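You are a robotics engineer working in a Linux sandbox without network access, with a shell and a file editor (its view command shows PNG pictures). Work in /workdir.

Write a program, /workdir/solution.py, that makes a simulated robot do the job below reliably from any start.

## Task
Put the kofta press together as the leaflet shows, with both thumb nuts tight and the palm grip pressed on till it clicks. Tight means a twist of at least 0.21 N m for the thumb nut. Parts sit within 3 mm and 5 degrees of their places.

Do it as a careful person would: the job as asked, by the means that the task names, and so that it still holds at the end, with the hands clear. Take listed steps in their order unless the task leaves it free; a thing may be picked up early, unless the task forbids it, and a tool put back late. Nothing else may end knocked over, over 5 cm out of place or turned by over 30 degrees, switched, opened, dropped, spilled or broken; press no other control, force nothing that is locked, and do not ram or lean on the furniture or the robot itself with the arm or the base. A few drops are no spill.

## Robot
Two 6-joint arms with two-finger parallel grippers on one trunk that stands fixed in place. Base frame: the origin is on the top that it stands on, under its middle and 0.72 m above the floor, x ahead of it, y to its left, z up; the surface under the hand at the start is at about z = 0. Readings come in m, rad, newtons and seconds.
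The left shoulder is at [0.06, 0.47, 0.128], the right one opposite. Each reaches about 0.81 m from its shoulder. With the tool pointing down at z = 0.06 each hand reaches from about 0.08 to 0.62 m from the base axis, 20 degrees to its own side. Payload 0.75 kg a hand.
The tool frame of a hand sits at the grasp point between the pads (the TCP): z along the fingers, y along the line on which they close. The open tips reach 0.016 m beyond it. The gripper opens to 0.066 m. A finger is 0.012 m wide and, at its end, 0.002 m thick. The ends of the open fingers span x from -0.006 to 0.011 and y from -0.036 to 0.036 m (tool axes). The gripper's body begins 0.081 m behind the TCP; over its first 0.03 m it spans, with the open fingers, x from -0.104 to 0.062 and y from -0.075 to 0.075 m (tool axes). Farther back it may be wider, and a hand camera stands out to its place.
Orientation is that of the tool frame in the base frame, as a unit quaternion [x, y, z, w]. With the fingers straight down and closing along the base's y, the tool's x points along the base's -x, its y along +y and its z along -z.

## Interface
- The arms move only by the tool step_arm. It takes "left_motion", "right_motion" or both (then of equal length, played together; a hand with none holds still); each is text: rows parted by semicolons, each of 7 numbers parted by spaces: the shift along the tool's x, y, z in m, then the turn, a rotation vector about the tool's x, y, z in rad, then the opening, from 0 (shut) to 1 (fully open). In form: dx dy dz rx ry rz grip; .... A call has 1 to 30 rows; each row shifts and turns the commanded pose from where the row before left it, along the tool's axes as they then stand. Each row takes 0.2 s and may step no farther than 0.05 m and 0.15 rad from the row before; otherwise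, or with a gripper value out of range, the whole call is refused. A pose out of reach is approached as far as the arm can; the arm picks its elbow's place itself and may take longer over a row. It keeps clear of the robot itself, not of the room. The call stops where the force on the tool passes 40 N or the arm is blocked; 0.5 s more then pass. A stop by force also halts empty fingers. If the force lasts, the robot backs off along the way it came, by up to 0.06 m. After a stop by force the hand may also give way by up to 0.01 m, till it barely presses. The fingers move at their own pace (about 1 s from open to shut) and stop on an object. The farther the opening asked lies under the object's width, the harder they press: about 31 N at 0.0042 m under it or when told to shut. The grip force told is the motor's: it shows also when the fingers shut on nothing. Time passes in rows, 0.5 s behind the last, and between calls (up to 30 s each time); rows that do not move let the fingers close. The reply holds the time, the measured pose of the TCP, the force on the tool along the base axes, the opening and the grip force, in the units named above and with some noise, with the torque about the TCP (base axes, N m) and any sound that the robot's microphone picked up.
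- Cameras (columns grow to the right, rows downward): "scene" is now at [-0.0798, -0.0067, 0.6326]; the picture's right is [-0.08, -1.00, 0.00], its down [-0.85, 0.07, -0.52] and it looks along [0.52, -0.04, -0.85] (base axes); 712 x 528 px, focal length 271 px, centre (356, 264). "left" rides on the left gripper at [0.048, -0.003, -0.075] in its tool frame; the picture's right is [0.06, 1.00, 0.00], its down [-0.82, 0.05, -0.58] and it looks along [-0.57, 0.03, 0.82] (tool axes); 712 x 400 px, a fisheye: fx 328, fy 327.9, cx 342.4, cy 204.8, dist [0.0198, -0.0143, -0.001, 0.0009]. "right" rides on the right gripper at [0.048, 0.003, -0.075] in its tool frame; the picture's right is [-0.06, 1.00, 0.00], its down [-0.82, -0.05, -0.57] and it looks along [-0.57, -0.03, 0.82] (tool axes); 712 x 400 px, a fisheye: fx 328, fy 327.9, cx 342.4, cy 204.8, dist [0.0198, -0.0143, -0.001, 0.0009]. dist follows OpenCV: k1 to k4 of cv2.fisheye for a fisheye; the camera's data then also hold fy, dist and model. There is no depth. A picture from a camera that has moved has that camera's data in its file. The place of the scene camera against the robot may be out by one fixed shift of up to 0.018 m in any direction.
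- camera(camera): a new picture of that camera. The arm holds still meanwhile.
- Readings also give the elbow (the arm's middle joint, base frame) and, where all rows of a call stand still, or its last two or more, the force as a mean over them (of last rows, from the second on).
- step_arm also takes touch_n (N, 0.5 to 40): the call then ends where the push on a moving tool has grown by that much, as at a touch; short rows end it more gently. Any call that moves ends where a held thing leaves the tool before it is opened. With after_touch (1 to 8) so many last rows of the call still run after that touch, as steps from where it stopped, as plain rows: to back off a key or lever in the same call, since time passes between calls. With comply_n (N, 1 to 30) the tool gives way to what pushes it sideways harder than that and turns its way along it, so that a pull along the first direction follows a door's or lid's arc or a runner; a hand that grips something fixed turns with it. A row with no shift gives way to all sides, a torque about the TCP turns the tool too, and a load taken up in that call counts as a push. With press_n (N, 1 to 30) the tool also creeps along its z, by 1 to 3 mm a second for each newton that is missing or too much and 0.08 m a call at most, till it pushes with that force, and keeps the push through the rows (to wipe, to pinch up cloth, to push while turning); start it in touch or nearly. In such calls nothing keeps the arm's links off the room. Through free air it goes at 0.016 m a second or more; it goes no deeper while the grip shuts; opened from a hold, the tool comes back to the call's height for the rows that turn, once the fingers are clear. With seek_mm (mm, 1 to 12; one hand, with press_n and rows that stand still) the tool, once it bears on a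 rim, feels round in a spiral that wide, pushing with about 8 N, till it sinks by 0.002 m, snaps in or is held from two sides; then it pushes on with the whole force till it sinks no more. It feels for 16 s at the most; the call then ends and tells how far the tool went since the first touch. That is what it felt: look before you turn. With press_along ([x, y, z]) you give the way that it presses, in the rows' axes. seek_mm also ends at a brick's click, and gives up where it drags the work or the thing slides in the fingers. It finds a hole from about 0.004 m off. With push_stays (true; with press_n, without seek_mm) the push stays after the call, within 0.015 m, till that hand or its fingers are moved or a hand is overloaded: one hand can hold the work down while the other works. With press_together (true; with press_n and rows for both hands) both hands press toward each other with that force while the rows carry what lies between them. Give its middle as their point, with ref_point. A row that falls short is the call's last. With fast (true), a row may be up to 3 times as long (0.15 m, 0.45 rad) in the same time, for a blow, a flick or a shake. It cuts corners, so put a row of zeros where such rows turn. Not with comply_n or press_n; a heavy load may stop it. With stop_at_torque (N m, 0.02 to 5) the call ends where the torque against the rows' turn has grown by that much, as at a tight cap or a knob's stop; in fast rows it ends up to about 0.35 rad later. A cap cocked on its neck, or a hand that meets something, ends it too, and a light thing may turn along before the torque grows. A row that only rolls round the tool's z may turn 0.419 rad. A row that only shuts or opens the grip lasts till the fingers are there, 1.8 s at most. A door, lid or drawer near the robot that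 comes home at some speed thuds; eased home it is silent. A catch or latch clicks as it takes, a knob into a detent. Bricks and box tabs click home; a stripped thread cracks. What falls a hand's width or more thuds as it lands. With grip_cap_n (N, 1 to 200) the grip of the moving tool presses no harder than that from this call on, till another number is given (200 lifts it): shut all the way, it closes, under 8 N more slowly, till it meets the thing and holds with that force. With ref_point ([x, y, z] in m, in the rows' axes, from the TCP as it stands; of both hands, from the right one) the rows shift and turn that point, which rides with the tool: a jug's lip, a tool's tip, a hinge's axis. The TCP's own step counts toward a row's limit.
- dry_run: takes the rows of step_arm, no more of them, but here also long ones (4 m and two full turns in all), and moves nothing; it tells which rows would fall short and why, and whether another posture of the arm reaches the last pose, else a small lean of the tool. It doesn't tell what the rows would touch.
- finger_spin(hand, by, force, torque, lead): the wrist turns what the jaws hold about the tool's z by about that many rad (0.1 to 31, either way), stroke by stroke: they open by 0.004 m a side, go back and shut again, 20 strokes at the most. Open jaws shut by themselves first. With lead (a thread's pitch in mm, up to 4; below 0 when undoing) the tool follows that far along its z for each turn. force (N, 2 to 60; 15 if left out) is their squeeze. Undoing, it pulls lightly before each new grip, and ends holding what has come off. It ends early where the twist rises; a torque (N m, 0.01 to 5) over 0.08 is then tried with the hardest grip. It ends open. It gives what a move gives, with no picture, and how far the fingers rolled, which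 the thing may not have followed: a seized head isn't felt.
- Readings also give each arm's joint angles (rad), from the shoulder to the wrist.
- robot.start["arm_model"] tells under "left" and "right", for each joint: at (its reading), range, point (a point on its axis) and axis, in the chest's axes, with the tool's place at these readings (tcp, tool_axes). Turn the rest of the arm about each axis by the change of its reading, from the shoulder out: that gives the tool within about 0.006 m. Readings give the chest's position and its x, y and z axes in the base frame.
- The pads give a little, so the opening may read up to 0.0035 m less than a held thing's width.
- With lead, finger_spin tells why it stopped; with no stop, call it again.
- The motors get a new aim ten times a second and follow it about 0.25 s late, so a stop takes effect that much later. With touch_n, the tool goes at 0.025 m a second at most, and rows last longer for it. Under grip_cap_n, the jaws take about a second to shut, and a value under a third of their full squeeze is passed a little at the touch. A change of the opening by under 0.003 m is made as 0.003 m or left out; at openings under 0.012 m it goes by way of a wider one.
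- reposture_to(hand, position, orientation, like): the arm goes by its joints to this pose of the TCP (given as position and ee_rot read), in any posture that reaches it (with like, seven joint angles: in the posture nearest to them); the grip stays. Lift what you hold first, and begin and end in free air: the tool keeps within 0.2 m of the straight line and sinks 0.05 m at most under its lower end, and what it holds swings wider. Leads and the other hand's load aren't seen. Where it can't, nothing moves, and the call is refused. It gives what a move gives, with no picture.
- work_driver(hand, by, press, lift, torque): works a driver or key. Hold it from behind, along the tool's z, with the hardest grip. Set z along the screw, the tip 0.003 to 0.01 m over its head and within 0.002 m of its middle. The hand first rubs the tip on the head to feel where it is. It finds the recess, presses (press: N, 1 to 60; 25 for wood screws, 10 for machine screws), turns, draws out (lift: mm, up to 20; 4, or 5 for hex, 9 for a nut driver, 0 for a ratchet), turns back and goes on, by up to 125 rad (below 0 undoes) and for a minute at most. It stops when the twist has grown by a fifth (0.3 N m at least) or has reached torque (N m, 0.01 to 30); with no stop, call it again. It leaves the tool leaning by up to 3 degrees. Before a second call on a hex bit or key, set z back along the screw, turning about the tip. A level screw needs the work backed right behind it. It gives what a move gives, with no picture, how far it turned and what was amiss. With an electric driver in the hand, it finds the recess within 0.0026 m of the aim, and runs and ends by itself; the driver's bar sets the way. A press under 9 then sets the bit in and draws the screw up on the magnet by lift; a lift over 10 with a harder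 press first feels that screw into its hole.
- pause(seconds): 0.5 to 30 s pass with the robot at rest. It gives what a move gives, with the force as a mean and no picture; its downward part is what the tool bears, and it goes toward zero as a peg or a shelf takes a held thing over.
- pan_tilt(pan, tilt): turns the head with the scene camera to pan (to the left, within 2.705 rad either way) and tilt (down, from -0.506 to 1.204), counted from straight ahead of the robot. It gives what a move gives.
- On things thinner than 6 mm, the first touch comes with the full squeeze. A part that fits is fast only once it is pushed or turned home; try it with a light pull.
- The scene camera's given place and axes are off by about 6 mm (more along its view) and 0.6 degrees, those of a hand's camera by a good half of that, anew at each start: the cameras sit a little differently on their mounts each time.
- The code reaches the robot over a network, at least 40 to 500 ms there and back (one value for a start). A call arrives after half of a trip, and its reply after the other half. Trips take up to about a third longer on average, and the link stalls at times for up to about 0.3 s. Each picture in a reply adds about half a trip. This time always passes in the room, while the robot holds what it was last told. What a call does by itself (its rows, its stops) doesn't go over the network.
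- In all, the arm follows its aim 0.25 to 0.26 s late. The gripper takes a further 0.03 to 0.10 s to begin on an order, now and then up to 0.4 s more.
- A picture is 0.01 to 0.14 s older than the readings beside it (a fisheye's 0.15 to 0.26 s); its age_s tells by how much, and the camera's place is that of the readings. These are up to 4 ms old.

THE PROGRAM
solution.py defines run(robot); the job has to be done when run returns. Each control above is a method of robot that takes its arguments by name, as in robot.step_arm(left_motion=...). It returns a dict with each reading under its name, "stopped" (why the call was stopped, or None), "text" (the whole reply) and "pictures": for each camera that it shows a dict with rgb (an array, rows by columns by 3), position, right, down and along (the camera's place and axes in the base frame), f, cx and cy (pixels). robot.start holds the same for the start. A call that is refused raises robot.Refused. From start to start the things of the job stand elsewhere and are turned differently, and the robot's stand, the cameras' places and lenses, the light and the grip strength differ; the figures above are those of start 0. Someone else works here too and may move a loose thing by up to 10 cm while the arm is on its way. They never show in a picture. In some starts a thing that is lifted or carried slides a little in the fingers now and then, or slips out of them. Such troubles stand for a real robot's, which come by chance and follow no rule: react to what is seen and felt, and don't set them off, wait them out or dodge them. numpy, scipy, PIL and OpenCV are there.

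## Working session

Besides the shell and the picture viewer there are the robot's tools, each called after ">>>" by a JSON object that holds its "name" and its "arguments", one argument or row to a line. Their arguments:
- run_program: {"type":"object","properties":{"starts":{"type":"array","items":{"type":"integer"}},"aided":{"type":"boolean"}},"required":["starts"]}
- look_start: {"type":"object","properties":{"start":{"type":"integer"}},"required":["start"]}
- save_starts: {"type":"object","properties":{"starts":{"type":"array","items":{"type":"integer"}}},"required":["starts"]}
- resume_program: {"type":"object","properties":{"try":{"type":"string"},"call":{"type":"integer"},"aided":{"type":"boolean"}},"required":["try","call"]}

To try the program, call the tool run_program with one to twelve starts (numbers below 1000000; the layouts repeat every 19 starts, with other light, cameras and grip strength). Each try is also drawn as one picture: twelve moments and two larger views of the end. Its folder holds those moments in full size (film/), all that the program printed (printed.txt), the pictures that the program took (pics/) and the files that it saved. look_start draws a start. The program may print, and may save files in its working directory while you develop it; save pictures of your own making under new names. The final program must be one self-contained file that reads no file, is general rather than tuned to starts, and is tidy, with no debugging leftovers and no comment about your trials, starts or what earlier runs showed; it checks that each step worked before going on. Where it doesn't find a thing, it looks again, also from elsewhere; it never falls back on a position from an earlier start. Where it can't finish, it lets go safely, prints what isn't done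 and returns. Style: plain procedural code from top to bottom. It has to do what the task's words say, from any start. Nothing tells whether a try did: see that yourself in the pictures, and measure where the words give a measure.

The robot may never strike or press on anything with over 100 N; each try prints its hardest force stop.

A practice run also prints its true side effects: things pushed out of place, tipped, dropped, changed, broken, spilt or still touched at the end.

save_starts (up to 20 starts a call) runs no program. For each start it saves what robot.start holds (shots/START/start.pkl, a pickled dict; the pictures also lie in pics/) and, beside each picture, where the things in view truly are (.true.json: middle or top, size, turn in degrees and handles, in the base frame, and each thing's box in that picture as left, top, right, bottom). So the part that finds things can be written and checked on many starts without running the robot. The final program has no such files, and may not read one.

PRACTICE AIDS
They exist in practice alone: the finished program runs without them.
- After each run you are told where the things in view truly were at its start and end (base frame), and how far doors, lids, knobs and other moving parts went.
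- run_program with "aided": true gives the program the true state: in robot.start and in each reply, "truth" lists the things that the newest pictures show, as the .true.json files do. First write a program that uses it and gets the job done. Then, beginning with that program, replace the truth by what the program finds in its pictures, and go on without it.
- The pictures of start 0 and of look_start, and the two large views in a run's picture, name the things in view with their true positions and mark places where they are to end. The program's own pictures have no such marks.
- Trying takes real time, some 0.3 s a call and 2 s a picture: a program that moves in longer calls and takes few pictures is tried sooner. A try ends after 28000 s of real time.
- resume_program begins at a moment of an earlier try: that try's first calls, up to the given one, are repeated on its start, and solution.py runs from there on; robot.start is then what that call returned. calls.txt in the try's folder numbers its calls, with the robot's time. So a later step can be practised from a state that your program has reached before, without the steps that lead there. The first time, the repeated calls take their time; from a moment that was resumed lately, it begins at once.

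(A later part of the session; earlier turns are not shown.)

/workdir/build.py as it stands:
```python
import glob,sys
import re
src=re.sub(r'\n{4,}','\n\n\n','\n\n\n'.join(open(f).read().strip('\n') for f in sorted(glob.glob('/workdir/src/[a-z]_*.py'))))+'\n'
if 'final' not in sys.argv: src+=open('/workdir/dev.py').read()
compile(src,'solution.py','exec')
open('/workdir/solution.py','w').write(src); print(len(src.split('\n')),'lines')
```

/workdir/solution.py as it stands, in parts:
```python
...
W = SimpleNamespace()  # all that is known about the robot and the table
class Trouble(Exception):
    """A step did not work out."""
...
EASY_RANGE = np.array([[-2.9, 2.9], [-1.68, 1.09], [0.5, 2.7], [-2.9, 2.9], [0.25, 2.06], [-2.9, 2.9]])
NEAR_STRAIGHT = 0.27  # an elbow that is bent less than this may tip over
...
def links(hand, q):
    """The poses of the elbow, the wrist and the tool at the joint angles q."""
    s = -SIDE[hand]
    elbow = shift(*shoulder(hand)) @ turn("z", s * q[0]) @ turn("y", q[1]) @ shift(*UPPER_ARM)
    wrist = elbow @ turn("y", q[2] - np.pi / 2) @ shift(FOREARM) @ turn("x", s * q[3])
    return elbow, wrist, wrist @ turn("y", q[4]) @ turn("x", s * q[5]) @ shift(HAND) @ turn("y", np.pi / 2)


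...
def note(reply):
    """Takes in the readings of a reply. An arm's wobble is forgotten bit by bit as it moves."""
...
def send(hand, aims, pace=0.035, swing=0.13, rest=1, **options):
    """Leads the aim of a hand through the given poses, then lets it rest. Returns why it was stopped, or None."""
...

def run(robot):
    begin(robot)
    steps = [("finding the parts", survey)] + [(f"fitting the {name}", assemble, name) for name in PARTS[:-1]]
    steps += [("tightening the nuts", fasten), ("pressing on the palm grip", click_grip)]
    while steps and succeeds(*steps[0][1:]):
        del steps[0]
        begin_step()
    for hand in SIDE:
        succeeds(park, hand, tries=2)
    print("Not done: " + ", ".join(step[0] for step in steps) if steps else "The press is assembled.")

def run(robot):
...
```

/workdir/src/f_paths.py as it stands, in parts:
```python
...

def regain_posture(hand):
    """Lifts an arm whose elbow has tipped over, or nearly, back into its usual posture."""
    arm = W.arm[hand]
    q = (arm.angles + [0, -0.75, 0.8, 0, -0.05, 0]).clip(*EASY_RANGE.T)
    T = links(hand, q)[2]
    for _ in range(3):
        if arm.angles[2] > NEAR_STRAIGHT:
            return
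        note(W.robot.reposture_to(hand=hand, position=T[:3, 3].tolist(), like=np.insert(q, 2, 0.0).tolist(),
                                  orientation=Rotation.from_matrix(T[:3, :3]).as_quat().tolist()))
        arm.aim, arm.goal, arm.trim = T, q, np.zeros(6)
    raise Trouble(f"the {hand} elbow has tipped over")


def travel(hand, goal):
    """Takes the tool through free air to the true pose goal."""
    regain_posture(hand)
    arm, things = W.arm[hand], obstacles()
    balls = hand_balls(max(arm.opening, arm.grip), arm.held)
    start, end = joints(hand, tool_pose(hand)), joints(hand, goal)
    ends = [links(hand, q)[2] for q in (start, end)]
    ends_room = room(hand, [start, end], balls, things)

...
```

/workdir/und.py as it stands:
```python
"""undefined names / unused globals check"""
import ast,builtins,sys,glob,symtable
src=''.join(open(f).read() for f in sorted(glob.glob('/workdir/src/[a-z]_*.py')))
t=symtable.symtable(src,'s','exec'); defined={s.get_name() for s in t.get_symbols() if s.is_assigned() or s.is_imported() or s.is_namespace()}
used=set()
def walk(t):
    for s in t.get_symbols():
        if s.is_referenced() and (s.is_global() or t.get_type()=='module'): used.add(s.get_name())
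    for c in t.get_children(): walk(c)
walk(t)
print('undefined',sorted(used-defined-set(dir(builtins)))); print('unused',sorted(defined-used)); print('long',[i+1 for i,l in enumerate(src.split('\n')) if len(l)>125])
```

```bash
cd /workdir && python - <<'E'
s=open('src/f_paths.py').read()
a=s.index('def regain_posture'); b=s.index('def travel')
s=s[:a]+'''def regain_posture(hand):
    """Lifts an arm whose elbow has tipped over, or nearly, back into its usual posture."""
    arm = W.arm[hand]
    for _ in range(5):
        if arm.angles[2] > NEAR_STRAIGHT:
            return
        q = (arm.angles + [0, -0.75, 0.8, 0, -0.05, 0]).clip(*EASY_RANGE.T)
        T = links(hand, q)[2]
        note(W.robot.reposture_to(hand=hand, position=T[:3, 3].tolist(), like=np.insert(q, 2, 0.0).tolist(),
                                  orientation=Rotation.from_matrix(T[:3, :3]).as_quat().tolist()))
        arm.aim, arm.goal, arm.trim = T, q, np.zeros(6)
        send(hand, [], rest=8)  # an arm that has fallen short is stopped here, and starts afresh from where it is
    raise Trouble(f"the {hand} elbow has tipped over")


'''+s[b:]
open('src/f_paths.py','w').write(s)
import glob
tail=open('/workdir/solution.py').read().split('\ndef run(robot):\n')[-1]
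src=''.join(open(f).read() for f in sorted(glob.glob('/workdir/src/[a-z]_*.py')))
open('/workdir/solution.py','w').write(src+'\ndef run(robot):\n'+tail)
E
python und.py
```

```text
undefined []
unused ['run']
long []
```

>>> {"name": "resume_program", "arguments": {
  "try": "027_start120",
  "call": 171
}}

```text
start 120: the program ran to its end; ended at 472 s after 7 calls; force stops 0; side effects: none; picture: runs/045_start120/film.png
truly, at the start (base frame, m): press base middle [0.545, 0.024, 0.096], turned 173.0 degrees; drip cup middle [0.242, -0.098, 0.01], turned 129.0 degrees; leg sleeve middle [0.362, 0.029, 0.025], turned 8.0 degrees; leg sleeve middle [0.595, 0.297, 0.025], turned -141.0 degrees; ring cradle middle [0.425, 0.292, 0.02], turned -88.0 degrees; brass nozzle middle [0.424, 0.448, 0.022], turned 4.0 degrees; steel barrel middle [0.263, 0.156, 0.04], turned 73.0 degrees; piston middle [0.431, -0.1, 0.066], turned -13.0 degrees; barrel guide middle [0.367, -0.249, 0.009], turned 162.0 degrees; yoke bar middle [0.515, 0.295, 0.02], turned -88.0 degrees; thumb nut middle [0.508, -0.248, 0.007], turned -78.0 degrees; thumb nut middle [0.44, -0.165, 0.007], turned -50.0 degrees; palm grip middle [0.304, 0.036, 0.014], turned -13.0 degrees; wooden rest middle [0.465, 0.293, 0.008], turned -88.0 degrees; drying board middle [0.325, 0.34, 0.022], turned -90.0 degrees; leaflet middle [0.727, 0.355, 0.133], turned -91.0 degrees
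truly, at the end (base frame, m): press base middle [0.337, 0.07, 0.096], turned -146.0 degrees; drip cup middle [0.247, -0.102, 0.01], turned 126.0 degrees; leg sleeve middle [0.183, 0.008, 0.025], turned -8.0 degrees; leg sleeve middle [0.595, 0.297, 0.025], turned -141.0 degrees; ring cradle middle [0.425, 0.292, 0.02], turned -88.0 degrees; brass nozzle middle [0.424, 0.448, 0.022], turned 4.0 degrees; steel barrel middle [0.263, 0.156, 0.04], turned 73.0 degrees; piston middle [0.431, -0.1, 0.066], turned -13.0 degrees; barrel guide middle [0.367, -0.249, 0.009], turned 162.0 degrees; yoke bar middle [0.515, 0.295, 0.02], turned -88.0 degrees; thumb nut middle [0.508, -0.248, 0.007], turned -78.0 degrees; thumb nut middle [0.44, -0.165, 0.007], turned -50.0 degrees; palm grip middle [0.126, 0.13, 0.014], turned -44.0 degrees
at [1.255 1.236 0.155 0.009 1.765 2.557] [ 0.243 -0.096  0.024]
reposture_to [1.255 0.486 0.    0.955 0.009 1.715 2.557] [1.257, 1.016, 0.0, 0.033, 0.009, 2.206, 2.56] [0.2211, -0.0286, 0.187] [0.21  0.006 0.204] None ['clock: 458.2']
step_arm None [1.257, 1.011, 0.0, 0.031, 0.009, 2.211, 2.56] [0.2205, -0.0272, 0.1901] None None ['clock: 461.4', "left joints allow a turn about the tool's z of: [5.585, -0.349]"]
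reposture_to [1.257 0.261 0.    0.831 0.009 2.06  2.56 ] [1.257, 0.902, 0.0, 0.031, 0.012, 2.211, 2.562] [0.2167, -0.0182, 0.246] [0.182 0.09  0.341] None ['clock: 462.8']
step_arm None [1.257, 0.901, 0.0, 0.03, 0.012, 2.211, 2.562] [0.217, -0.0178, 0.247] None stopped in row 8 (left hand): the arm was blocked; the commanded pose is now the measured one ['clock: 465.7', "left joints allow a turn about the tool's z of: [0.0, 0.0]", 'stopped in row 8 (left hand): the arm was blocked; the commanded pose is now the measured ']
reposture_to [1.257 0.151 0.    0.83  0.012 2.06  2.562] [1.257, 0.178, 0.0, 0.826, 0.012, 2.065, 2.562] [0.1757, 0.1088, 0.3748] [0.173 0.114 0.384] None ['clock: 467.6']
step_arm None [1.257, 0.176, 0.0, 0.829, 0.01, 2.063, 2.562] [0.1755, 0.109, 0.3742] None None ['clock: 470.0', "left joints allow a turn about the tool's z of: [5.585, -0.349]"]
step_arm None [1.257, 0.176, 0.0, 0.831, 0.01, 2.063, 2.562] [0.1754, 0.1091, 0.3742] None None ['clock: 471.5', "left joints allow a turn about the tool's z of: [5.585, -0.349]"]
```

```bash
cd /workdir && python und.py && python build.py final && cp solution.py old/final_046.py && rm -rf src_046 && cp -r src src_046 && grep -c "" solution.py && tail -14 solution.py
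```

```text
undefined []
unused ['run']
long []
2272 lines
2271
                succeeds(recover, tries=6)
    return False


def run(robot):
    begin(robot)
    steps = [("finding the parts", survey)] + [(f"fitting the {name}", assemble, name) for name in PARTS[:-1]]
    steps += [("tightening the nuts", fasten), ("pressing on the palm grip", click_grip)]
    while steps and succeeds(*steps[0][1:]):
        del steps[0]
        begin_step()
    for hand in SIDE:
        succeeds(park, hand, tries=2)
    print("Not done: " + ", ".join(step[0] for step in steps) if steps else "The press is assembled.")
```

>>> {"name": "run_program", "arguments": {
  "starts": [124,125,126,127,128,129,130,131,132,133,134,139]
}}

```text
start 124: the program ran to its end; ended at 2146 s after 1067 calls; force stops 1, the hardest at 45 N; side effects: none; picture: runs/046_start124/film.png
truly, at the start (base frame, m): press base middle [0.361, -0.095, 0.096], turned 52.0 degrees; drip cup middle [0.326, -0.512, 0.01], turned -161.0 degrees; leg sleeve middle [0.485, 0.296, 0.025], turned -110.0 degrees; leg sleeve middle [0.597, -0.034, 0.025], turned 169.0 degrees; ring cradle middle [0.351, 0.156, 0.02], turned -97.0 degrees; brass nozzle middle [0.123, 0.045, 0.022], turned -41.0 degrees; steel barrel middle [0.58, -0.126, 0.04], turned 65.0 degrees; piston middle [0.618, -0.211, 0.066], turned -121.0 degrees; barrel guide middle [0.526, -0.542, 0.009], turned 60.0 degrees; yoke bar middle [0.44, 0.145, 0.02], turned -97.0 degrees; thumb nut middle [0.536, -0.243, 0.007], turned 19.0 degrees; thumb nut middle [0.227, -0.357, 0.007], turned -134.0 degrees; palm grip middle [0.546, 0.096, 0.014], turned 108.0 degrees; wooden rest middle [0.391, 0.151, 0.008], turned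 -97.0 degrees; drying board middle [0.2, 0.17, 0.022], turned -88.0 degrees; leaflet middle [0.726, 0.194, 0.133], turned -91.0 degrees
truly, at the end (base frame, m): press base middle [0.327, -0.135, 0.096], turned 56.0 degrees; drip cup middle [0.327, -0.135, 0.026], turned -125.0 degrees; leg sleeve middle [0.362, -0.083, 0.041], turned 80.0 degrees; leg sleeve middle [0.292, -0.186, 0.041], turned -25.0 degrees; ring cradle middle [0.327, -0.134, 0.07], turned -124.0 degrees; brass nozzle middle [0.328, -0.134, 0.068], turned 160.0 degrees; steel barrel middle [0.327, -0.134, 0.118], turned 106.0 degrees; piston middle [0.327, -0.135, 0.144], turned -95.0 degrees; barrel guide middle [0.327, -0.135, 0.159], turned 131.0 degrees; yoke bar middle [0.327, -0.135, 0.172], turned -124.0 degrees; thumb nut middle [0.292, -0.187, 0.183], turned 121.0 degrees; thumb nut middle [0.362, -0.084, 0.182], turned -158.0 degrees; palm grip middle [0.327, -0.135, 0.212], turned 117.0 degrees
Trouble: the right arm was stopped: stopped in row 6 (right hand): the held thing left the tool; the commanded pose is now the measured one
Trouble: there is no way to set the yoke down
Trouble: the right arm was stopped: stopped in row 2 (right hand): the force on the tool passed its limit at 45 N (the readings are from after the stop); the commanded pose is now the measured one
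The press is assembled.

start 125: the program ran to its end; ended at 2020 s after 904 calls; force stops 0; side effects: none; picture: runs/046_start125/film.png
truly, at the start (base frame, m): press base middle [0.265, -0.013, 0.096], turned 64.0 degrees; drip cup middle [0.49, -0.293, 0.01], turned 5.0 degrees; leg sleeve middle [0.09, 0.099, 0.025], turned -169.0 degrees; leg sleeve middle [0.4, 0.048, 0.025], turned -3.0 degrees; ring cradle middle [0.263, 0.267, 0.02], turned -92.0 degrees; brass nozzle middle [0.068, 0.2, 0.022], turned -147.0 degrees; steel barrel middle [0.24, -0.337, 0.04], turned 25.0 degrees; piston middle [0.023, -0.298, 0.066], turned -118.0 degrees; barrel guide middle [0.286, -0.528, 0.009], turned 82.0 degrees; yoke bar middle [0.352, 0.263, 0.02], turned -92.0 degrees; thumb nut middle [0.422, -0.205, 0.007], turned 22.0 degrees; thumb nut middle [0.431, -0.104, 0.007], turned -152.0 degrees; palm grip middle [0.209, -0.222, 0.014], turned 109.0 degrees; wooden rest middle [0.302, 0.265, 0.008], turned -92.0 degrees; leaflet middle [0.57, 0.284, 0.133], turned -87.0 degrees; drying board middle [0.131, 0.229, 0.022], turned -91.0 degrees
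truly, at the end (base frame, m): press base middle [0.266, -0.012, 0.096], turned 63.0 degrees; drip cup middle [0.267, -0.012, 0.026], turned 4.0 degrees; leg sleeve middle [0.238, -0.068, 0.041], turned 16.0 degrees; leg sleeve middle [0.294, 0.043, 0.041], turned 5.0 degrees; ring cradle middle [0.266, -0.012, 0.07], turned -117.0 degrees; brass nozzle middle [0.266, -0.011, 0.068], turned 80.0 degrees; steel barrel middle [0.266, -0.011, 0.118], turned -152.0 degrees; piston middle [0.266, -0.011, 0.144], turned -10.0 degrees; barrel guide middle [0.266, -0.012, 0.159], turned -7.0 degrees; yoke bar middle [0.266, -0.012, 0.172], turned 63.0 degrees; thumb nut middle [0.294, 0.043, 0.182], turned -9.0 degrees; thumb nut middle [0.238, -0.067, 0.183], turned -13.0 degrees; palm grip middle [0.266, -0.012, 0.212], turned -84.0 degrees; wooden rest middle [0.302, 0.265, 0.008], turned -92.0 degrees
Trouble: the left arm was stopped: stopped in row 1 (left hand): the held thing left the tool; the commanded pose is now the measured one
Trouble: the right arm was stopped on its way: stopped in row 12 (right hand): the held thing left the tool; the commanded pose is now the measured one
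The press is assembled.

start 126: the program ran to its end; ended at 1809 s after 1001 calls; force stops 0; side effects: none; picture: runs/046_start126/film.png
truly, at the start (base frame, m): press base middle [0.298, 0.121, 0.096], turned 102.0 degrees; drip cup middle [0.671, 0.031, 0.01], turned 133.0 degrees; leg sleeve middle [0.254, 0.395, 0.025], turned 93.0 degrees; leg sleeve middle [0.417, 0.279, 0.009], turned 85.0 degrees; ring cradle middle [0.447, 0.394, 0.02], turned -85.0 degrees; brass nozzle middle [0.283, 0.52, 0.022], turned -148.0 degrees; steel barrel middle [0.371, -0.079, 0.04], turned 69.0 degrees; piston middle [0.275, -0.223, 0.066], turned -101.0 degrees; barrel guide middle [0.417, -0.23, 0.009], turned -51.0 degrees; yoke bar middle [0.537, 0.401, 0.02], turned -85.0 degrees; thumb nut middle [0.531, 0.079, 0.007], turned 98.0 degrees; thumb nut middle [0.463, -0.008, 0.007], turned -43.0 degrees; palm grip middle [0.512, -0.125, 0.014], turned -3.0 degrees; drying board middle [0.336, 0.384, 0.022], turned -90.0 degrees; wooden rest middle [0.487, 0.397, 0.008], turned -85.0 degrees
truly, at the end (base frame, m): press base middle [0.295, 0.119, 0.096], turned 104.0 degrees; drip cup middle [0.295, 0.119, 0.026], turned -2.0 degrees; leg sleeve middle [0.281, 0.179, 0.041], turned 137.0 degrees; leg sleeve middle [0.31, 0.059, 0.041], turned -23.0 degrees; ring cradle middle [0.295, 0.119, 0.07], turned -77.0 degrees; brass nozzle middle [0.295, 0.12, 0.068], turned 160.0 degrees; steel barrel middle [0.296, 0.119, 0.118], turned 79.0 degrees; barrel guide middle [0.295, 0.119, 0.159], turned -157.0 degrees; yoke bar middle [0.295, 0.119, 0.172], turned -76.0 degrees; thumb nut middle [0.281, 0.18, 0.182], turned 149.0 degrees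; thumb nut middle [0.31, 0.059, 0.184], turned -125.0 degrees; palm grip middle [0.295, 0.119, 0.212], turned 101.0 degrees; drying board middle [0.336, 0.384, 0.022], turned -90.0 degrees; wooden rest middle [0.488, 0.397, 0.008], turned -86.0 degrees
Trouble: the cup is not where it was
The press is assembled.

start 127: the program ran to its end; ended at 1728 s after 933 calls; force stops 0; side effects: none; picture: runs/046_start127/film.png
truly, at the start (base frame, m): press base middle [0.347, -0.136, 0.096], turned 132.0 degrees; drip cup middle [0.232, -0.473, 0.01], turned 159.0 degrees; leg sleeve middle [0.263, 0.17, 0.009], turned -93.0 degrees; leg sleeve middle [0.321, 0.335, 0.009], turned 9.0 degrees; ring cradle middle [0.45, 0.192, 0.02], turned -76.0 degrees; brass nozzle middle [0.223, 0.134, 0.022], turned -93.0 degrees; steel barrel middle [0.264, -0.354, 0.04], turned 147.0 degrees; piston middle [0.471, -0.348, 0.066], turned 17.0 degrees; barrel guide middle [0.4, -0.574, 0.009], turned -134.0 degrees; yoke bar middle [0.537, 0.214, 0.02], turned -76.0 degrees; thumb nut middle [0.499, -0.225, 0.007], turned 105.0 degrees; thumb nut middle [0.522, -0.043, 0.007], turned -173.0 degrees; palm grip middle [0.619, -0.092, 0.014], turned 95.0 degrees; drying board middle [0.335, 0.185, 0.022], turned -88.0 degrees; wooden rest middle [0.489, 0.202, 0.008], turned -76.0 degrees; leaflet middle [0.713, 0.181, 0.133], turned -89.0 degrees
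truly, at the end (base frame, m): press base middle [0.346, -0.136, 0.096], turned 132.0 degrees; drip cup middle [0.347, -0.136, 0.026], turned -98.0 degrees; leg sleeve middle [0.388, -0.182, 0.041], turned 109.0 degrees; leg sleeve middle [0.304, -0.09, 0.041], turned -55.0 degrees; ring cradle middle [0.347, -0.136, 0.07], turned 132.0 degrees; brass nozzle middle [0.347, -0.136, 0.068], turned -172.0 degrees; steel barrel middle [0.346, -0.136, 0.118], turned -158.0 degrees; piston middle [0.346, -0.136, 0.144], turned 59.0 degrees; barrel guide middle [0.346, -0.136, 0.159], turned -48.0 degrees; yoke bar middle [0.346, -0.136, 0.172], turned -48.0 degrees; thumb nut middle [0.305, -0.09, 0.182], turned -90.0 degrees; thumb nut middle [0.388, -0.182, 0.183], turned -86.0 degrees; palm grip middle [0.346, -0.136, 0.212], turned 117.0 degrees
Trouble: the cup is not where it was
The press is assembled.

start 128: the program ran to its end; ended at 1942 s after 1043 calls; force stops 0; side effects: none; picture: runs/046_start128/film.png
truly, at the start (base frame, m): press base middle [0.373, 0.043, 0.096], turned 105.0 degrees; drip cup middle [0.216, -0.122, 0.01], turned 136.0 degrees; leg sleeve middle [0.412, 0.388, 0.025], turned -139.0 degrees; leg sleeve middle [0.108, 0.074, 0.037], turned 134.0 degrees; ring cradle middle [0.267, 0.248, 0.02], turned -98.0 degrees; brass nozzle middle [0.038, 0.221, 0.021], turned 87.0 degrees; steel barrel middle [0.531, -0.071, 0.04], turned 134.0 degrees; piston middle [0.194, -0.224, 0.066], turned 5.0 degrees; barrel guide middle [0.299, -0.388, 0.009], turned 101.0 degrees; yoke bar middle [0.356, 0.236, 0.02], turned -98.0 degrees; thumb nut middle [0.256, -0.315, 0.007], turned 127.0 degrees; thumb nut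 middle [0.157, 0.008, 0.007], turned -3.0 degrees; palm grip middle [0.481, -0.237, 0.014], turned 99.0 degrees; wooden rest middle [0.307, 0.243, 0.008], turned -98.0 degrees; drying board middle [0.102, 0.185, 0.022], turned -108.0 degrees; leaflet middle [0.616, 0.218, 0.133], turned -94.0 degrees
truly, at the end (base frame, m): press base middle [0.35, -0.172, 0.096], turned 87.0 degrees; drip cup middle [0.35, -0.172, 0.026], turned 118.0 degrees; leg sleeve middle [0.353, -0.11, 0.041], turned -6.0 degrees; leg sleeve middle [0.347, -0.233, 0.041], turned 121.0 degrees; ring cradle middle [0.35, -0.171, 0.07], turned -93.0 degrees; brass nozzle middle [0.35, -0.172, 0.068], turned -150.0 degrees; steel barrel middle [0.349, -0.172, 0.118], turned 147.0 degrees; piston middle [0.35, -0.172, 0.144], turned -13.0 degrees; barrel guide middle [0.349, -0.172, 0.159], turned 128.0 degrees; yoke bar middle [0.35, -0.172, 0.172], turned 87.0 degrees; thumb nut middle [0.353, -0.11, 0.182], turned 35.0 degrees; thumb nut middle [0.347, -0.234, 0.183], turned 13.0 degrees; palm grip middle [0.35, -0.172, 0.212], turned 110.0 degrees
The press is assembled.

start 129: the program ran to its end; ended at 1934 s after 955 calls; force stops 0; side effects: none; picture: runs/046_start129/film.png
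truly, at the start (base frame, m): press base middle [0.298, 0.022, 0.096], turned 74.0 degrees; drip cup middle [0.506, -0.14, 0.01], turned -5.0 degrees; leg sleeve middle [0.149, 0.153, 0.025], turned 2.0 degrees; leg sleeve middle [0.188, 0.007, 0.025], turned -1.0 degrees; ring cradle middle [0.339, 0.229, 0.02], turned -77.0 degrees; brass nozzle middle [0.125, 0.267, 0.022], turned 27.0 degrees; steel barrel middle [0.123, -0.005, 0.04], turned -72.0 degrees; piston middle [0.396, -0.392, 0.066], turned 71.0 degrees; barrel guide middle [0.229, -0.398, 0.009], turned -49.0 degrees; yoke bar middle [0.427, 0.249, 0.02], turned -77.0 degrees; thumb nut middle [0.087, -0.226, 0.007], turned 156.0 degrees; thumb nut middle [0.373, -0.133, 0.007], turned -169.0 degrees; palm grip middle [0.181, -0.168, 0.014], turned -39.0 degrees; wooden rest middle [0.378, 0.238, 0.008], turned -77.0 degrees; drying board middle [0.225, 0.29, 0.022], turned -90.0 degrees; leaflet middle [0.615, 0.334, 0.133], turned -84.0 degrees
truly, at the end (base frame, m): press base middle [0.278, -0.014, 0.096], turned 79.0 degrees; drip cup middle [0.278, -0.015, 0.026], turned -1.0 degrees; leg sleeve middle [0.29, 0.046, 0.041], turned 3.0 degrees; leg sleeve middle [0.266, -0.076, 0.041], turned 34.0 degrees; ring cradle middle [0.278, -0.015, 0.07], turned -101.0 degrees; brass nozzle middle [0.278, -0.015, 0.068], turned -89.0 degrees; steel barrel middle [0.278, -0.015, 0.118], turned -98.0 degrees; piston middle [0.278, -0.015, 0.144], turned 121.0 degrees; barrel guide middle [0.278, -0.015, 0.159], turned -135.0 degrees; yoke bar middle [0.278, -0.015, 0.172], turned 79.0 degrees; thumb nut middle [0.266, -0.075, 0.184], turned 70.0 degrees; thumb nut middle [0.29, 0.047, 0.182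], turned -66.0 degrees; palm grip middle [0.278, -0.014, 0.212], turned -50.0 degrees; drying board middle [0.225, 0.29, 0.022], turned -90.0 degrees
The press is assembled.

start 130: the program ran to its end; ended at 1728 s after 901 calls; force stops 0; side effects: none; picture: runs/046_start130/film.png
truly, at the start (base frame, m): press base middle [0.149, -0.126, 0.096], turned -167.0 degrees; drip cup middle [0.326, -0.166, 0.01], turned 7.0 degrees; leg sleeve middle [0.129, 0.101, 0.025], turned -50.0 degrees; leg sleeve middle [0.374, 0.033, 0.025], turned -32.0 degrees; ring cradle middle [0.281, 0.193, 0.02], turned -94.0 degrees; brass nozzle middle [0.263, 0.38, 0.022], turned -161.0 degrees; steel barrel middle [0.451, 0.044, 0.04], turned -171.0 degrees; piston middle [0.297, -0.069, 0.066], turned 48.0 degrees; barrel guide middle [0.053, -0.3, 0.009], turned 141.0 degrees; yoke bar middle [0.371, 0.186, 0.02], turned -94.0 degrees; thumb nut middle [0.223, -0.307, 0.007], turned 54.0 degrees; thumb nut middle [0.37, -0.319, 0.007], turned 48.0 degrees; palm grip middle [0.362, -0.388, 0.014], turned -34.0 degrees; wooden rest middle [0.321, 0.19, 0.008], turned -94.0 degrees; drying board middle [0.175, 0.24, 0.022], turned -90.0 degrees; leaflet middle [0.561, 0.313, 0.133], turned -89.0 degrees
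truly, at the end (base frame, m): press base middle [0.149, -0.125, 0.096], turned -167.0 degrees; drip cup middle [0.15, -0.125, 0.026], turned 20.0 degrees; leg sleeve middle [0.21, -0.111, 0.041], turned -83.0 degrees; leg sleeve middle [0.089, -0.139, 0.041], turned -43.0 degrees; ring cradle middle [0.149, -0.125, 0.07], turned -168.0 degrees; brass nozzle middle [0.149, -0.125, 0.068], turned -73.0 degrees; steel barrel middle [0.149, -0.125, 0.118], turned -98.0 degrees; barrel guide middle [0.149, -0.125, 0.159], turned 109.0 degrees; yoke bar middle [0.149, -0.125, 0.172], turned -168.0 degrees; thumb nut middle [0.089, -0.139, 0.184], turned -82.0 degrees; thumb nut middle [0.21, -0.112, 0.182], turned -133.0 degrees; palm grip middle [0.149, -0.125, 0.212], turned 24.0 degrees
Trouble: the barrel is not where it was
The press is assembled.

start 131: the program ran to its end; ended at 2053 s after 1027 calls; force stops 0; side effects: none; picture: runs/046_start131/film.png
truly, at the start (base frame, m): press base middle [0.322, 0.093, 0.096], turned -2.0 degrees; drip cup middle [0.323, -0.436, 0.01], turned -9.0 degrees; leg sleeve middle [0.528, 0.079, 0.025], turned 69.0 degrees; leg sleeve middle [0.562, -0.007, 0.025], turned -170.0 degrees; ring cradle middle [0.417, 0.267, 0.02], turned -79.0 degrees; brass nozzle middle [0.199, 0.287, 0.022], turned -74.0 degrees; steel barrel middle [0.518, -0.206, 0.04], turned 161.0 degrees; piston middle [0.34, -0.265, 0.066], turned -3.0 degrees; barrel guide middle [0.494, -0.098, 0.009], turned -105.0 degrees; yoke bar middle [0.505, 0.285, 0.02], turned -79.0 degrees; thumb nut middle [0.368, -0.336, 0.007], turned 174.0 degrees; thumb nut middle [0.382, -0.02, 0.007], turned -19.0 degrees; palm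 grip middle [0.422, -0.42, 0.014], turned 13.0 degrees; drying board middle [0.264, 0.308, 0.022], turned -88.0 degrees; wooden rest middle [0.456, 0.275, 0.008], turned -79.0 degrees; leaflet middle [0.701, 0.22, 0.133], turned -88.0 degrees
truly, at the end (base frame, m): press base middle [0.324, 0.097, 0.096], turned 1.0 degrees; drip cup middle [0.324, 0.097, 0.026], turned -100.0 degrees; leg sleeve middle [0.262, 0.096, 0.041], turned -66.0 degrees; ring cradle middle [0.324, 0.097, 0.07], turned -180.0 degrees; brass nozzle middle [0.324, 0.097, 0.068], turned 53.0 degrees; steel barrel middle [0.324, 0.098, 0.118], turned -63.0 degrees; piston middle [0.324, 0.098, 0.144], turned -76.0 degrees; barrel guide middle [0.324, 0.098, 0.159], turned -119.0 degrees; yoke bar middle [0.324, 0.098, 0.172], turned 1.0 degrees; thumb nut middle [0.262, 0.096, 0.184], turned -99.0 degrees; thumb nut middle [0.386, 0.097, 0.182], turned 3.0 degrees; palm grip middle [0.324, 0.098, 0.212], turned -88.0 degrees; drying board middle [0.264, 0.308, 0.022], turned -88.0 degrees
Trouble: the right arm was stopped: stopped in row 6 (right hand): the held thing left the tool; the commanded pose is now the measured one
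Trouble: the left arm was stopped on its way: stopped in row 4 (left hand): the held thing left the tool; the commanded pose is now the measured one
Trouble: the right arm was stopped on its way: stopped in row 16 (right hand): the held thing left the tool; the commanded pose is now the measured one
Trouble: the left arm was stopped: stopped in row 5 (left hand): the held thing left the tool; the commanded pose is now the measured one
The press is assembled.

start 132: the program ran to its end; ended at 2168 s after 965 calls; force stops 0; side effects: none; picture: runs/046_start132/film.png
truly, at the start (base frame, m): press base middle [0.578, -0.051, 0.096], turned 2.0 degrees; drip cup middle [0.376, -0.133, 0.01], turned -3.0 degrees; leg sleeve middle [0.179, 0.253, 0.025], turned 173.0 degrees; leg sleeve middle [0.35, -0.041, 0.025], turned 114.0 degrees; ring cradle middle [0.402, 0.215, 0.02], turned -87.0 degrees; brass nozzle middle [0.181, 0.078, 0.022], turned 19.0 degrees; steel barrel middle [0.364, 0.051, 0.04], turned 45.0 degrees; piston middle [0.283, -0.053, 0.066], turned 163.0 degrees; barrel guide middle [0.294, -0.171, 0.009], turned 40.0 degrees; yoke bar middle [0.492, 0.219, 0.02], turned -87.0 degrees; thumb nut middle [0.206, -0.371, 0.007], turned 90.0 degrees; thumb nut middle [0.446, -0.295, 0.007], turned 128.0 degrees; palm grip middle [0.157, -0.2, 0.014], turned 109.0 degrees; drying board middle [0.275, 0.24, 0.022], turned -90.0 degrees; wooden rest middle [0.442, 0.217, 0.008], turned -87.0 degrees; leaflet middle [0.648, 0.275, 0.133], turned -94.0 degrees
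truly, at the end (base frame, m): press base middle [0.328, -0.194, 0.096], turned 27.0 degrees; drip cup middle [0.328, -0.194, 0.026], turned -23.0 degrees; leg sleeve middle [0.273, -0.223, 0.041], turned 39.0 degrees; leg sleeve middle [0.383, -0.166, 0.041], turned 36.0 degrees; ring cradle middle [0.328, -0.194, 0.07], turned 27.0 degrees; brass nozzle middle [0.328, -0.195, 0.068], turned 1.0 degrees; steel barrel middle [0.328, -0.194, 0.118], turned 30.0 degrees; barrel guide middle [0.328, -0.194, 0.159], turned 40.0 degrees; yoke bar middle [0.328, -0.194, 0.172], turned -153.0 degrees; thumb nut middle [0.383, -0.166, 0.182], turned -96.0 degrees; thumb nut middle [0.273, -0.223, 0.183], turned -165.0 degrees; palm grip middle [0.329, -0.193, 0.212], turned 78.0 degrees; drying board middle [0.275, 0.24, 0.022], turned -90.0 degrees
The press is assembled.

start 133: the program ran to its end; ended at 1749 s after 935 calls; force stops 0; side effects: none; picture: runs/046_start133/film.png
truly, at the start (base frame, m): press base middle [0.343, 0.095, 0.096], turned 116.0 degrees; drip cup middle [0.478, -0.216, 0.01], turned -94.0 degrees; leg sleeve middle [0.366, 0.428, 0.025], turned 159.0 degrees; leg sleeve middle [0.298, 0.338, 0.037], turned -17.0 degrees; ring cradle middle [0.397, 0.3, 0.02], turned -73.0 degrees; brass nozzle middle [0.181, 0.136, 0.022], turned -52.0 degrees; steel barrel middle [0.229, -0.361, 0.04], turned -124.0 degrees; piston middle [0.327, -0.197, 0.066], turned -39.0 degrees; barrel guide middle [0.318, -0.085, 0.009], turned 175.0 degrees; yoke bar middle [0.483, 0.326, 0.02], turned -73.0 degrees; thumb nut middle [0.476, 0.066, 0.007], turned -165.0 degrees; thumb nut middle [0.238, -0.06, 0.007], turned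 -123.0 degrees; palm grip middle [0.501, 0.171, 0.014], turned 151.0 degrees; wooden rest middle [0.435, 0.312, 0.008], turned -73.0 degrees; drying board middle [0.252, 0.364, 0.022], turned -77.0 degrees; leaflet middle [0.671, 0.357, 0.133], turned -93.0 degrees
truly, at the end (base frame, m): press base middle [0.31, 0.135, 0.096], turned 108.0 degrees; drip cup middle [0.31, 0.134, 0.026], turned -7.0 degrees; leg sleeve middle [0.329, 0.076, 0.041], turned 11.0 degrees; leg sleeve middle [0.29, 0.193, 0.041], turned 54.0 degrees; ring cradle middle [0.31, 0.134, 0.07], turned -72.0 degrees; brass nozzle middle [0.31, 0.133, 0.068], turned -18.0 degrees; steel barrel middle [0.31, 0.134, 0.118], turned 120.0 degrees; barrel guide middle [0.31, 0.133, 0.159], turned 177.0 degrees; yoke bar middle [0.31, 0.134, 0.172], turned -72.0 degrees; thumb nut middle [0.29, 0.194, 0.182], turned -123.0 degrees; thumb nut middle [0.329, 0.076, 0.183], turned -2.0 degrees; palm grip middle [0.31, 0.134, 0.212], turned 124.0 degrees; drying board middle [0.252, 0.364, 0.022], turned -77.0 degrees; wooden rest middle [0.435, 0.312, 0.008], turned -73.0 degrees
Trouble: the left arm was stopped: stopped in row 4 (left hand): the held thing left the tool; the commanded pose is now the measured one
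Trouble: the right arm was stopped: stopped in row 5 (right hand): the held thing left the tool; the commanded pose is now the measured one
Trouble: the left arm was stopped: stopped in row 6 (left hand): the held thing left the tool; the commanded pose is now the measured one
The press is assembled.

start 134: the program ran to its end; ended at 2048 s after 925 calls; force stops 0; side effects: none; picture: runs/046_start134/film.png
truly, at the start (base frame, m): press base middle [0.412, -0.152, 0.096], turned -174.0 degrees; drip cup middle [0.214, -0.02, 0.01], turned -141.0 degrees; leg sleeve middle [0.318, 0.143, 0.025], turned 138.0 degrees; leg sleeve middle [0.354, 0.084, 0.025], turned -133.0 degrees; ring cradle middle [0.376, 0.288, 0.02], turned -77.0 degrees; brass nozzle middle [0.203, 0.296, 0.035], turned -133.0 degrees; steel barrel middle [0.244, 0.084, 0.04], turned 171.0 degrees; piston middle [0.225, -0.281, 0.066], turned -179.0 degrees; barrel guide middle [0.441, -0.294, 0.009], turned -26.0 degrees; yoke bar middle [0.464, 0.308, 0.02], turned -77.0 degrees; thumb nut middle [0.225, -0.156, 0.007], turned 79.0 degrees; thumb nut middle [0.296, 0.023, 0.007], turned 87.0 degrees; palm grip middle [0.028, -0.24, 0.014], turned -34.0 degrees; wooden rest middle [0.415, 0.297, 0.008], turned -77.0 degrees; drying board middle [0.188, 0.288, 0.022], turned -120.0 degrees; leaflet middle [0.624, 0.28, 0.133], turned -89.0 degrees
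truly, at the end (base frame, m): press base middle [0.373, -0.167, 0.096], turned 179.0 degrees; drip cup middle [0.373, -0.166, 0.026], turned -174.0 degrees; leg sleeve middle [0.311, -0.165, 0.041], turned -19.0 degrees; leg sleeve middle [0.434, -0.168, 0.041], turned -143.0 degrees; ring cradle middle [0.373, -0.166, 0.07], turned 178.0 degrees; brass nozzle middle [0.373, -0.167, 0.068], turned 45.0 degrees; steel barrel middle [0.372, -0.167, 0.118], turned 124.0 degrees; piston middle [0.373, -0.167, 0.144], turned 178.0 degrees; barrel guide middle [0.373, -0.167, 0.159], turned -13.0 degrees; yoke bar middle [0.373, -0.166, 0.172], turned 178.0 degrees; thumb nut middle [0.435, -0.168, 0.182], turned -162.0 degrees; thumb nut middle [0.311, -0.165, 0.183], turned 162.0 degrees; palm grip middle [0.373, -0.167, 0.212], turned -97.0 degrees; drying board middle [0.188, 0.288, 0.022], turned -120.0 degrees
The press is assembled.

start 139: the program ran to its end; ended at 1952 s after 1036 calls; force stops 0; side effects: none; picture: runs/046_start139/film.png
truly, at the start (base frame, m): press base middle [0.545, 0.024, 0.096], turned 173.0 degrees; drip cup middle [0.242, -0.098, 0.01], turned 129.0 degrees; leg sleeve middle [0.362, 0.029, 0.025], turned 8.0 degrees; leg sleeve middle [0.595, 0.297, 0.025], turned -141.0 degrees; ring cradle middle [0.425, 0.292, 0.02], turned -88.0 degrees; brass nozzle middle [0.424, 0.448, 0.022], turned 4.0 degrees; steel barrel middle [0.263, 0.156, 0.04], turned 73.0 degrees; piston middle [0.431, -0.1, 0.066], turned -13.0 degrees; barrel guide middle [0.367, -0.249, 0.009], turned 162.0 degrees; yoke bar middle [0.515, 0.295, 0.02], turned -88.0 degrees; thumb nut middle [0.508, -0.248, 0.007], turned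 -78.0 degrees; thumb nut middle [0.44, -0.165, 0.007], turned -50.0 degrees; palm grip middle [0.304, 0.036, 0.014], turned -13.0 degrees; drying board middle [0.325, 0.34, 0.022], turned -90.0 degrees; wooden rest middle [0.465, 0.293, 0.008], turned -88.0 degrees
truly, at the end (base frame, m): press base middle [0.336, 0.069, 0.096], turned -150.0 degrees; drip cup middle [0.336, 0.069, 0.026], turned 55.0 degrees; leg sleeve middle [0.283, 0.038, 0.041], turned -53.0 degrees; leg sleeve middle [0.39, 0.099, 0.041], turned -164.0 degrees; ring cradle middle [0.336, 0.068, 0.07], turned -151.0 degrees; brass nozzle middle [0.336, 0.068, 0.068], turned -101.0 degrees; steel barrel middle [0.336, 0.068, 0.118], turned 117.0 degrees; piston middle [0.336, 0.068, 0.144], turned 61.0 degrees; barrel guide middle [0.336, 0.068, 0.159], turned 26.0 degrees; yoke bar middle [0.336, 0.069, 0.172], turned 29.0 degrees; thumb nut middle [0.39, 0.1, 0.182], turned -57.0 degrees; thumb nut middle [0.283, 0.038, 0.183], turned 135.0 degrees; palm grip middle [0.336, 0.068, 0.212], turned -26.0 degrees; drying board middle [0.325, 0.34, 0.022], turned -90.0 degrees
Trouble: the yoke doesn't go in
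The press is assembled.
```

View /workdir/runs/046_start131/film.png

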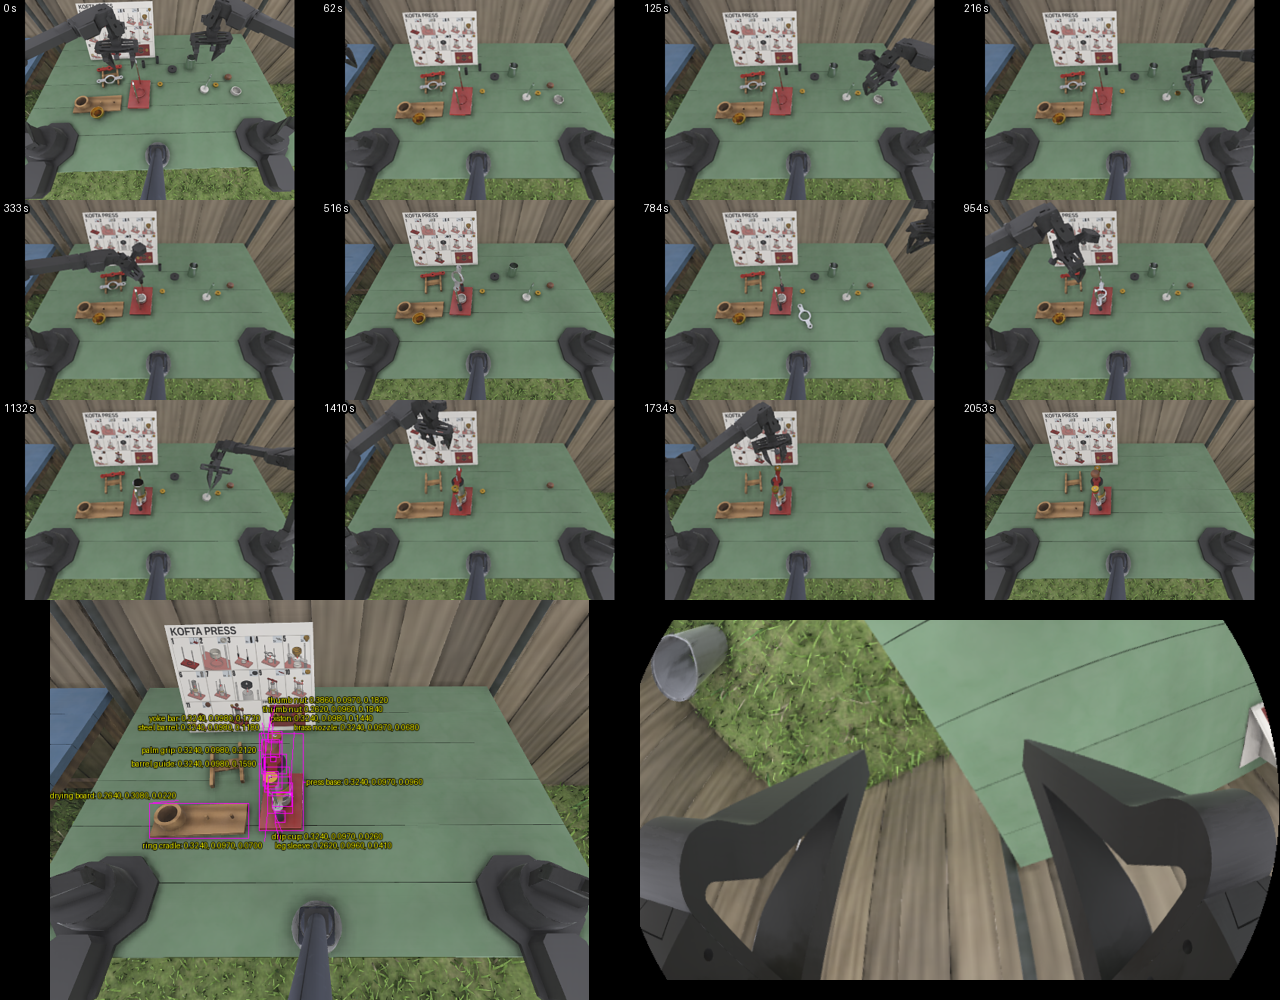

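```bash
cd /workdir && cmp solution.py runs/046_start139/solution.py && echo same && grep -n -i -E "open\(|pickle|truth|DROPS|debug|trial|import " solution.py; grep -n "print(" solution.py; cat runs/046_*/printed.txt | sed 's/row [0-9]*//; s/left\|right/X/g' | cut -c1-110 | sort | uniq -c | sort -rn; grep -l "held thing" runs/046_*/printed.txt | wc -l; sed -n '/^def tighten/,/^def fasten/p' solution.py
```

```text
same
7:import itertools
8:import re
9:from types import SimpleNamespace
11:import cv2
12:import numpy as np
13:from scipy.spatial.transform import Rotation
1409:        drops = (0, 20, 35, 48) if kind == "sleeve" and place.holder else (0, 7, 14) if slack > 0.1 else (0,)
1410:        for drop in np.array(drops) * MM:
2255:            print(f"Trouble: {trouble}")
2271:    print("Not done: " + ", ".join(step[0] for step in steps) if steps else "The press is assembled.")
     12 The press is assembled.
      7 Trouble: the X arm was stopped: stopped in  (X hand): the held thing X the tool; the commanded pose is now the
      3 Trouble: the X arm was stopped on its way: stopped in  (X hand): the held thing X the tool; the commanded pose
      2 Trouble: the cup is not where it was
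      1 Trouble: there is no way to set the yoke down
      1 Trouble: the yoke doesn't go in
      1 Trouble: the barrel is not where it was
      1 Trouble: the X arm was stopped: stopped in  (X hand): the force on the tool passed its limit at 45 N (the read
4
def tighten(name):
    """Twists a nut till it is tight, or the fingers slip on it. Returns the twist, and how far the wrist rolled."""
    hand = take_nut(name, 200)[0]
    arm, before, most, turned, most_at = W.arm[hand], 0.0, 0.0, 0.0, 0.0
    while turned < 2 * STROKE - 0.2 and most < TIGHT and (most < FIRM or turned < most_at + 1.2):
        step = np.clip((TIGHT + 0.05 - max(before, arm.twist)) / 2.7, 0.025, 0.12)
        before = arm.twist if turned else 0.0
        if send(hand, [arm.aim @ turn("z", step)], rest=3) or arm.opening < width_of("nut") - 4.5 * MM:
            break
        turned += step
        if (before + arm.twist) / 2 > most:
            most, most_at = (before + arm.twist) / 2, turned
    relax(hand)
    set_grip(hand, 42 * MM)
    rise(hand, HOVER)
    return most, most_at


def fasten():
```

```bash
cd /workdir && grep -n "^TIGHT\b\|^TIGHT,\|FIRM =\|FIRM," solution.py | head; sed -n '/^def fasten/,/^# ---/p' solution.py
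```

```text
2066:TIGHT, FIRM, ENOUGH = 0.39, 0.33, 0.28  # twists as read, with the wrist's friction in them; weak fingers slip early
def fasten():
    """Runs both nuts down, then tightens them in turn till neither gives any more."""
    bring_base()
    for name, lowest in (("nut", NEAR_YOKE), ("nut 2", 173 * MM)):
        if height_of(name) > NEAR_YOKE + 0.5 * MM:
            run_down(name, lowest)
    firm = 0
    for count, name in enumerate(("nut 2", "nut") * 6):
        twist, turned = tighten(name)
        firm = firm + 1 if twist > (FIRM if count < 6 else ENOUGH) else 0
        if firm >= 3 and turned < 0.8:
            return
    raise Trouble("the nuts don't get tight")


# ---------------------------------------------------------------- the job
```

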